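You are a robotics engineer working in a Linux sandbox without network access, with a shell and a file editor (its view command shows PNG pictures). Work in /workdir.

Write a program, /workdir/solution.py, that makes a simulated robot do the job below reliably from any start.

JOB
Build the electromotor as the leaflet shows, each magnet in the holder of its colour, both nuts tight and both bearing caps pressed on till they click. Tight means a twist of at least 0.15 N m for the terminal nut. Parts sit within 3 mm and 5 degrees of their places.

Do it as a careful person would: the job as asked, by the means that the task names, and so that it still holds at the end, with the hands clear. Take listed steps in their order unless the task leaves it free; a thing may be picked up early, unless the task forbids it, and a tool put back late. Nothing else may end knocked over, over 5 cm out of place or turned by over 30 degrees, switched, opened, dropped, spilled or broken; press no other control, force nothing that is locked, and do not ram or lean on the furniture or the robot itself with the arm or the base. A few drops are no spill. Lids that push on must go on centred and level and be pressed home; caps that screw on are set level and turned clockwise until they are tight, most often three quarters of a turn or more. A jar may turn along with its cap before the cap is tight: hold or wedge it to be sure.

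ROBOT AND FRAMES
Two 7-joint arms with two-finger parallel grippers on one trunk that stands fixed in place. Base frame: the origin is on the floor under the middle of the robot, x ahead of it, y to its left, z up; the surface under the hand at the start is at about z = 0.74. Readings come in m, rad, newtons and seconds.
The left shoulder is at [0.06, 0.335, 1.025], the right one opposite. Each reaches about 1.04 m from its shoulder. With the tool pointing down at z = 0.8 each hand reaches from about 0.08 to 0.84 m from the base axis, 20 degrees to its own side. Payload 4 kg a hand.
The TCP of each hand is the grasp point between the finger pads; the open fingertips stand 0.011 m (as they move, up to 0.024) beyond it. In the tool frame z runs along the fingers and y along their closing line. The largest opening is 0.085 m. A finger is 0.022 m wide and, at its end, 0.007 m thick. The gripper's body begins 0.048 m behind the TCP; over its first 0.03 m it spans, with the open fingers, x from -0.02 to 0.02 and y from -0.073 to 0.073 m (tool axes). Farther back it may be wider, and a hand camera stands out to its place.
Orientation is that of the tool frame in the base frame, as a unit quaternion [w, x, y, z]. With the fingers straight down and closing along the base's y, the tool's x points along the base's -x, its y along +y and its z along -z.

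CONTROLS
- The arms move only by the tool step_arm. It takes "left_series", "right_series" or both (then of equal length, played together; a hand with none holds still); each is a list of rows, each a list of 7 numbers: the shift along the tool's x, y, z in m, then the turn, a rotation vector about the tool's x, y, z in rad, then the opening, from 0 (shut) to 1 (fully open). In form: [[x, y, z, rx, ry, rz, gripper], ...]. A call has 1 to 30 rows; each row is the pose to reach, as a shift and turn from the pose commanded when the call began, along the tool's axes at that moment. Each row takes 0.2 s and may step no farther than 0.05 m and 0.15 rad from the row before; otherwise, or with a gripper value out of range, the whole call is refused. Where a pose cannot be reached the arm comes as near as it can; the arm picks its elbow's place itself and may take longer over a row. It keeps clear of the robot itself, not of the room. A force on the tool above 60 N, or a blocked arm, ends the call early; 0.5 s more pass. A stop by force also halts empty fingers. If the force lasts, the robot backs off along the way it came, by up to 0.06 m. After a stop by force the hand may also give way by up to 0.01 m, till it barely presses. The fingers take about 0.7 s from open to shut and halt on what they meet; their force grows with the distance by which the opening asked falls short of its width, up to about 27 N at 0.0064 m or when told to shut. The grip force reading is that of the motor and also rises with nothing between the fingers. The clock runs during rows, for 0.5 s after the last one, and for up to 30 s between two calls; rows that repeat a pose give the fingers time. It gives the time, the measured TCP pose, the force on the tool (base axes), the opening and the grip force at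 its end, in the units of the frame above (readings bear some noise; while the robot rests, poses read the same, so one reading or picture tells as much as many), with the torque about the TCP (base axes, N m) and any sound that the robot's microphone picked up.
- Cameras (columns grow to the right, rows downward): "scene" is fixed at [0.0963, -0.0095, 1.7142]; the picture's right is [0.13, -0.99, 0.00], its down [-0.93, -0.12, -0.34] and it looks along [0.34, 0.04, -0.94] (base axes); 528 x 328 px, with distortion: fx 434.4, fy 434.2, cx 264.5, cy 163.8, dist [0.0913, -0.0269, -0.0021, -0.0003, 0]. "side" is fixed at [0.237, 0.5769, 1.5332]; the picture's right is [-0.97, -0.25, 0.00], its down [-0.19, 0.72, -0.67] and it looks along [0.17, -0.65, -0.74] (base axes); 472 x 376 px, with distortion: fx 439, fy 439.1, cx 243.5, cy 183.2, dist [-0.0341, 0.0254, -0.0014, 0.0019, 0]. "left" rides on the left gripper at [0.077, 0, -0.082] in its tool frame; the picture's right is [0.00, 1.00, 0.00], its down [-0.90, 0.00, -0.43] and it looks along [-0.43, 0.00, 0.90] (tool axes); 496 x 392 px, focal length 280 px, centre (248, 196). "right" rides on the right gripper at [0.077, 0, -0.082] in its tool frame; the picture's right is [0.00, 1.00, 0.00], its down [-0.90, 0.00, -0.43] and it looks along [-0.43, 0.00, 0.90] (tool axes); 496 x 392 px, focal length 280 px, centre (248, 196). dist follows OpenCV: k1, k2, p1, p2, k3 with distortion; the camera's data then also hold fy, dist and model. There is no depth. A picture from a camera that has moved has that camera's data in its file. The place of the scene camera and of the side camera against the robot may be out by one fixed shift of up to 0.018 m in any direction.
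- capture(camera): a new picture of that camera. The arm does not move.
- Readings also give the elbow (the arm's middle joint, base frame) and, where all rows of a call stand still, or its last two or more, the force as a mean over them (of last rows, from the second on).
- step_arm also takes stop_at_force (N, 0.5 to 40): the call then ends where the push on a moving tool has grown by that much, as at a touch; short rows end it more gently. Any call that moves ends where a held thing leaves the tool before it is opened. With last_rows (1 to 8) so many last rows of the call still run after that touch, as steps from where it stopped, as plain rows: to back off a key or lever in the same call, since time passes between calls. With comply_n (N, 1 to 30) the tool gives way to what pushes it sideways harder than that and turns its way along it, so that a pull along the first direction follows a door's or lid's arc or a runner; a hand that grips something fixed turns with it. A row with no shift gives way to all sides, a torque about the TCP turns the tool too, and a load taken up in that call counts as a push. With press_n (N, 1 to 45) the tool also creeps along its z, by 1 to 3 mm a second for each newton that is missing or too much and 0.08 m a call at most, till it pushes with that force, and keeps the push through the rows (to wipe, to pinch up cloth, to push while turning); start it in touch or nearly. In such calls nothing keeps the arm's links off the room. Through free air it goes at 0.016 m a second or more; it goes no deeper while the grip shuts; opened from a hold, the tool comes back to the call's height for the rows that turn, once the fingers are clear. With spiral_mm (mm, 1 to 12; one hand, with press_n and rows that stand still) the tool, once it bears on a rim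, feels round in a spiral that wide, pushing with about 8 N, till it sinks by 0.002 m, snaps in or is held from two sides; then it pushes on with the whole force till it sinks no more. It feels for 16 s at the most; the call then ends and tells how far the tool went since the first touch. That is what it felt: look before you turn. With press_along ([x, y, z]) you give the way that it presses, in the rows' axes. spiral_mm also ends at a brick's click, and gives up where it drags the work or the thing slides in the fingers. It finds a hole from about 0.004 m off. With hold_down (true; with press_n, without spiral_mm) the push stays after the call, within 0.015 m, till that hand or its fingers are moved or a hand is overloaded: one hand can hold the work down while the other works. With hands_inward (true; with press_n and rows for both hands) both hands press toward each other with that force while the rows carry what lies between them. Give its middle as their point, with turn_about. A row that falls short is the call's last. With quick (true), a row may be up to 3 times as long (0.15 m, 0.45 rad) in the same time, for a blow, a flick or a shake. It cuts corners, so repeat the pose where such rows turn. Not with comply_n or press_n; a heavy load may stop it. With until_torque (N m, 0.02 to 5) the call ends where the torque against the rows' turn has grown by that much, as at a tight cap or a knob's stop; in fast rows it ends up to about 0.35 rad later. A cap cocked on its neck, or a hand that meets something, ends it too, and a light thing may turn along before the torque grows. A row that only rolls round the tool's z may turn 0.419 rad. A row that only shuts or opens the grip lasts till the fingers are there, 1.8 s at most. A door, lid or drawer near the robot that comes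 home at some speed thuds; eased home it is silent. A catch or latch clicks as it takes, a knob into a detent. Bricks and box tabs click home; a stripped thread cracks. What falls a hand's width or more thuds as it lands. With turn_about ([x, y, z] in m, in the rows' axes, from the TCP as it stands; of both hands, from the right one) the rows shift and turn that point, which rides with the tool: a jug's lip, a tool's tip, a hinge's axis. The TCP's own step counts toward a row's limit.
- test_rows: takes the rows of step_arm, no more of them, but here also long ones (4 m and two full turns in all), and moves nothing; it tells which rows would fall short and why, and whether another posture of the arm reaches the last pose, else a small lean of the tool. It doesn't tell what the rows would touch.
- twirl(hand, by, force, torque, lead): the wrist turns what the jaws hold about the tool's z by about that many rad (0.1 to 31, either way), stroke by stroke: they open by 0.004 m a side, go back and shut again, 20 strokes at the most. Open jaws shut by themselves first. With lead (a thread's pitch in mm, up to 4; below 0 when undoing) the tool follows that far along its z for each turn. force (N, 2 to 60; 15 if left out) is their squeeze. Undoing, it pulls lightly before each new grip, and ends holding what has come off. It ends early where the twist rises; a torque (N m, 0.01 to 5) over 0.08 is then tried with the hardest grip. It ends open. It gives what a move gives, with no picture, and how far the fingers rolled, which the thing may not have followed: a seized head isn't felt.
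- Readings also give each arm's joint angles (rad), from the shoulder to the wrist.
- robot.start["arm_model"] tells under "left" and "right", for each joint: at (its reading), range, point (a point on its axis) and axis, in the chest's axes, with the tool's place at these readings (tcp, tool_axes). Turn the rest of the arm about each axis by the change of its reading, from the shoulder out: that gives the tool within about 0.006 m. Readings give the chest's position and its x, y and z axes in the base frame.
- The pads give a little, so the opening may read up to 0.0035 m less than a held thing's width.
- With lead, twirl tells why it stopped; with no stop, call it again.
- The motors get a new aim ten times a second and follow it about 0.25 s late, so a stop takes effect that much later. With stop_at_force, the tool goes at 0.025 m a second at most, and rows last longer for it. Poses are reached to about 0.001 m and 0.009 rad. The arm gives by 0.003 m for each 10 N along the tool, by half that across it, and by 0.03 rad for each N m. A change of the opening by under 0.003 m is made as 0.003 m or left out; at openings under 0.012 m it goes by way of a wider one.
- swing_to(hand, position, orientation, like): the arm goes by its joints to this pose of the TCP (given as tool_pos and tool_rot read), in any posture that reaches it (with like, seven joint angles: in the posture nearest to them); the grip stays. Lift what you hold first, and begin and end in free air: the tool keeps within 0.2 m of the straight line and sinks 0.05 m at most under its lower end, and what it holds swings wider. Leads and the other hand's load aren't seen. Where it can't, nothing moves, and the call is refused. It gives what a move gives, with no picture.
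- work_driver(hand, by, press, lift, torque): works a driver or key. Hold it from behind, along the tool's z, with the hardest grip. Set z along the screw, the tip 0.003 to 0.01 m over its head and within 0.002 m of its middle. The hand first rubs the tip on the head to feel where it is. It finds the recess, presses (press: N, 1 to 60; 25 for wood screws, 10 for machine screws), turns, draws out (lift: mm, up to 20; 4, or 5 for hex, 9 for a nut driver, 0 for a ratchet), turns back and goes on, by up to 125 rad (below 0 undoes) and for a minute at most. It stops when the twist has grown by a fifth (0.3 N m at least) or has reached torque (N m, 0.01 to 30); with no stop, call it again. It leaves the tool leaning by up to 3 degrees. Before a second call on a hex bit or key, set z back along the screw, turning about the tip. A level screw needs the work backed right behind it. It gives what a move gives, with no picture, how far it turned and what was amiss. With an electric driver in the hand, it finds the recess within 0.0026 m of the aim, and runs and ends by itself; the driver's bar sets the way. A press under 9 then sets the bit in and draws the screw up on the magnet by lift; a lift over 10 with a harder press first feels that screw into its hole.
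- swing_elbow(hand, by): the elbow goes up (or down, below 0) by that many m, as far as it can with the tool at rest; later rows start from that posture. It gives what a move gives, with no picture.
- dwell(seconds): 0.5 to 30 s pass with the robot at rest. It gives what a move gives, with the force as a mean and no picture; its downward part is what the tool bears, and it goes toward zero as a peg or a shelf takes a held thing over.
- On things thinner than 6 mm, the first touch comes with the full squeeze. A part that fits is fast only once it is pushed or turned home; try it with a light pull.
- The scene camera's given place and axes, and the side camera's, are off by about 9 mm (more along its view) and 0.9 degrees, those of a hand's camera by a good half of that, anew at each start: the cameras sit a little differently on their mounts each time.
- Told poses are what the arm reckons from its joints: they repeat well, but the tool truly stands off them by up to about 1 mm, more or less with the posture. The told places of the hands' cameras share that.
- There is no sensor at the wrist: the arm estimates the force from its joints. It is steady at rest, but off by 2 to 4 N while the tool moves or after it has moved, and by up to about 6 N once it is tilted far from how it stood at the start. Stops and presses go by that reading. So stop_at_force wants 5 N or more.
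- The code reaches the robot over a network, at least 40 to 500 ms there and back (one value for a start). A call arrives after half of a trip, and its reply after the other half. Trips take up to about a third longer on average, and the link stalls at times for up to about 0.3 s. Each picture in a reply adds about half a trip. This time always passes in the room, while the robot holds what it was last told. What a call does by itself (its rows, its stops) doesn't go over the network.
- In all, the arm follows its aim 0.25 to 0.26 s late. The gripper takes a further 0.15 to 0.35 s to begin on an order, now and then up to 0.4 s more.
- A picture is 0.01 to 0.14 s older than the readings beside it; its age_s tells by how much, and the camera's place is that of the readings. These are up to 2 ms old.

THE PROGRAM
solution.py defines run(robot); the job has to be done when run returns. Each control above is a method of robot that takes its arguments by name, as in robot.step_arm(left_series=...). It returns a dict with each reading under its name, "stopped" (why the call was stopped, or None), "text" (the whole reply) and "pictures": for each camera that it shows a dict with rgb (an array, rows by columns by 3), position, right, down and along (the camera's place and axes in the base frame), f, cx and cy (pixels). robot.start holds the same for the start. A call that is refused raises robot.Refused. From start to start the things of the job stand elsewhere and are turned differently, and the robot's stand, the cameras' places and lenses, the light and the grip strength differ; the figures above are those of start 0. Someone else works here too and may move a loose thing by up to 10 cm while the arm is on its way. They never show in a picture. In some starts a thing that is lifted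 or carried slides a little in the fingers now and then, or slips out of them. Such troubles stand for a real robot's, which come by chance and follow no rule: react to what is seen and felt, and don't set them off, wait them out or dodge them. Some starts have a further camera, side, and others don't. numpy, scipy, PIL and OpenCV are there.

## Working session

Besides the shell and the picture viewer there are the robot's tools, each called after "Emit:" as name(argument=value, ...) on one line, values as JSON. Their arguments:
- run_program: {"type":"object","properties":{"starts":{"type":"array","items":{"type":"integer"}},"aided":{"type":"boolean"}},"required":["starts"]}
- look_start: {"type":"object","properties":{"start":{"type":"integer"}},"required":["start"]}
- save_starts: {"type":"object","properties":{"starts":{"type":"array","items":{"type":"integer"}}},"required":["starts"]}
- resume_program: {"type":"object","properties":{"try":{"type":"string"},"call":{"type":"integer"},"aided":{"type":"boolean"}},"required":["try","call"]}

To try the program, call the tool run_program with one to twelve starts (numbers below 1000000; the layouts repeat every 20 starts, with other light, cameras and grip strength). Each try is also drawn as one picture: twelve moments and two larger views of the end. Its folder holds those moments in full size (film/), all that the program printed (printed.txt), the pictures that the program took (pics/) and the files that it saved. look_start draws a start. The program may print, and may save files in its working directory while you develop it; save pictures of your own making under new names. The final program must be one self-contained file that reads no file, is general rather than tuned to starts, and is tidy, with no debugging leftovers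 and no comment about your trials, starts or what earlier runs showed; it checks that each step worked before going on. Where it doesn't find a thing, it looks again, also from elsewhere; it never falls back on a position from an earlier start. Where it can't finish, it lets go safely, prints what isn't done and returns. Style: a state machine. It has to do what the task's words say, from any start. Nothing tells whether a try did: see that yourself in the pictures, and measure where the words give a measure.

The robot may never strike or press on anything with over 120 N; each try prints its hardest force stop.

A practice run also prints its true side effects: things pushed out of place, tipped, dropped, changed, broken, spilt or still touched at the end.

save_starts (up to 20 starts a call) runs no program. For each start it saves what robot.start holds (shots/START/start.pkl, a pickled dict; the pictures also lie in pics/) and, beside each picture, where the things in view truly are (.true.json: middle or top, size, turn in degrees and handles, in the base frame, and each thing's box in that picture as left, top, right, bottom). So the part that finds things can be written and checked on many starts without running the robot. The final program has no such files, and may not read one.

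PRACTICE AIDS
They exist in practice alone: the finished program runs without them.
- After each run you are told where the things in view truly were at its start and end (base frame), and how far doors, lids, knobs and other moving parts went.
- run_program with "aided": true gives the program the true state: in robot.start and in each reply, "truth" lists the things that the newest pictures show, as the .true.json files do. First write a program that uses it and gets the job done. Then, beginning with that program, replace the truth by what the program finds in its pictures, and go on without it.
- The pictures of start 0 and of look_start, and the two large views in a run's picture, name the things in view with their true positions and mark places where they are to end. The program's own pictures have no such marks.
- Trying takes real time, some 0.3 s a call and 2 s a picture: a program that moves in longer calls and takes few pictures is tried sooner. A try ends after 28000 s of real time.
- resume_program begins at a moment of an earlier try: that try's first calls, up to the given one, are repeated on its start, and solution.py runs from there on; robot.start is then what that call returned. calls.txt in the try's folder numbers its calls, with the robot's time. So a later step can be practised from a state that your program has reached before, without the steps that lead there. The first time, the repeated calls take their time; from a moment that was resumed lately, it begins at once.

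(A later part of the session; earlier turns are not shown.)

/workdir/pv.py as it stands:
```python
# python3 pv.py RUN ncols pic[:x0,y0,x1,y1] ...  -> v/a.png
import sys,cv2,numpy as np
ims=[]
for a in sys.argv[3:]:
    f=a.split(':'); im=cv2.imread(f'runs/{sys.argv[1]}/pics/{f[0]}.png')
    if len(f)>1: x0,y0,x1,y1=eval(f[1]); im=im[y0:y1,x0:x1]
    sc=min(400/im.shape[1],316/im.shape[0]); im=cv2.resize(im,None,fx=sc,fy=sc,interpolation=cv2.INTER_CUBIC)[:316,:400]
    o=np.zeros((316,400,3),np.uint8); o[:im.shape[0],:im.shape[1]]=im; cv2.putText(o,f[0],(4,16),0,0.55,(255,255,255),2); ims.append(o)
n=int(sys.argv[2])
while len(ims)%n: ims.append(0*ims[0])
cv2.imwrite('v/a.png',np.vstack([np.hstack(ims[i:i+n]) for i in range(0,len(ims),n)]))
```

```bash
cd /workdir && cmp solution.py solution.clean053.bak && echo identical && python3 -m py_compile solution.py && echo compiles && wc -l solution.py && grep -n -i -E "open\(|truth|pickle|imwrite|imread|\.save\(|start [0-9]|debug" solution.py | head; python3 pv.py 053_start711 3 458_left 461_left 463_left; ls -la v/a.png
```

```text
identical
compiles
1873 solution.py
-rw-r--r-- 1 agent agent 600164 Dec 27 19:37 v/a.png
```

View /workdir/v/a.png

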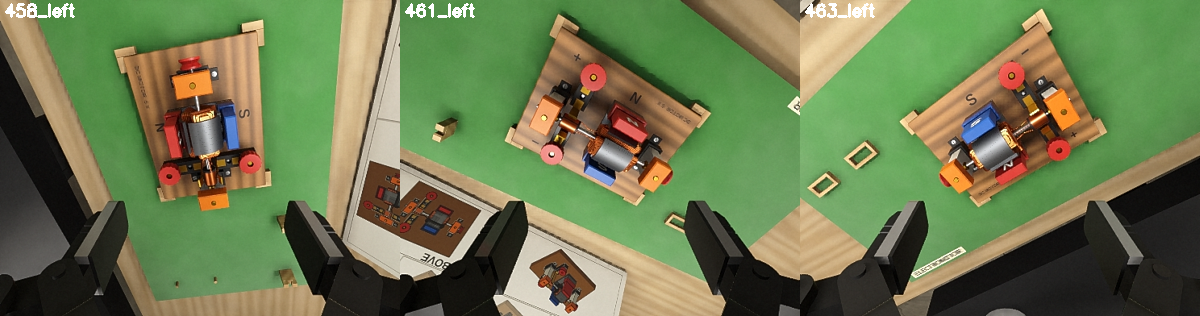

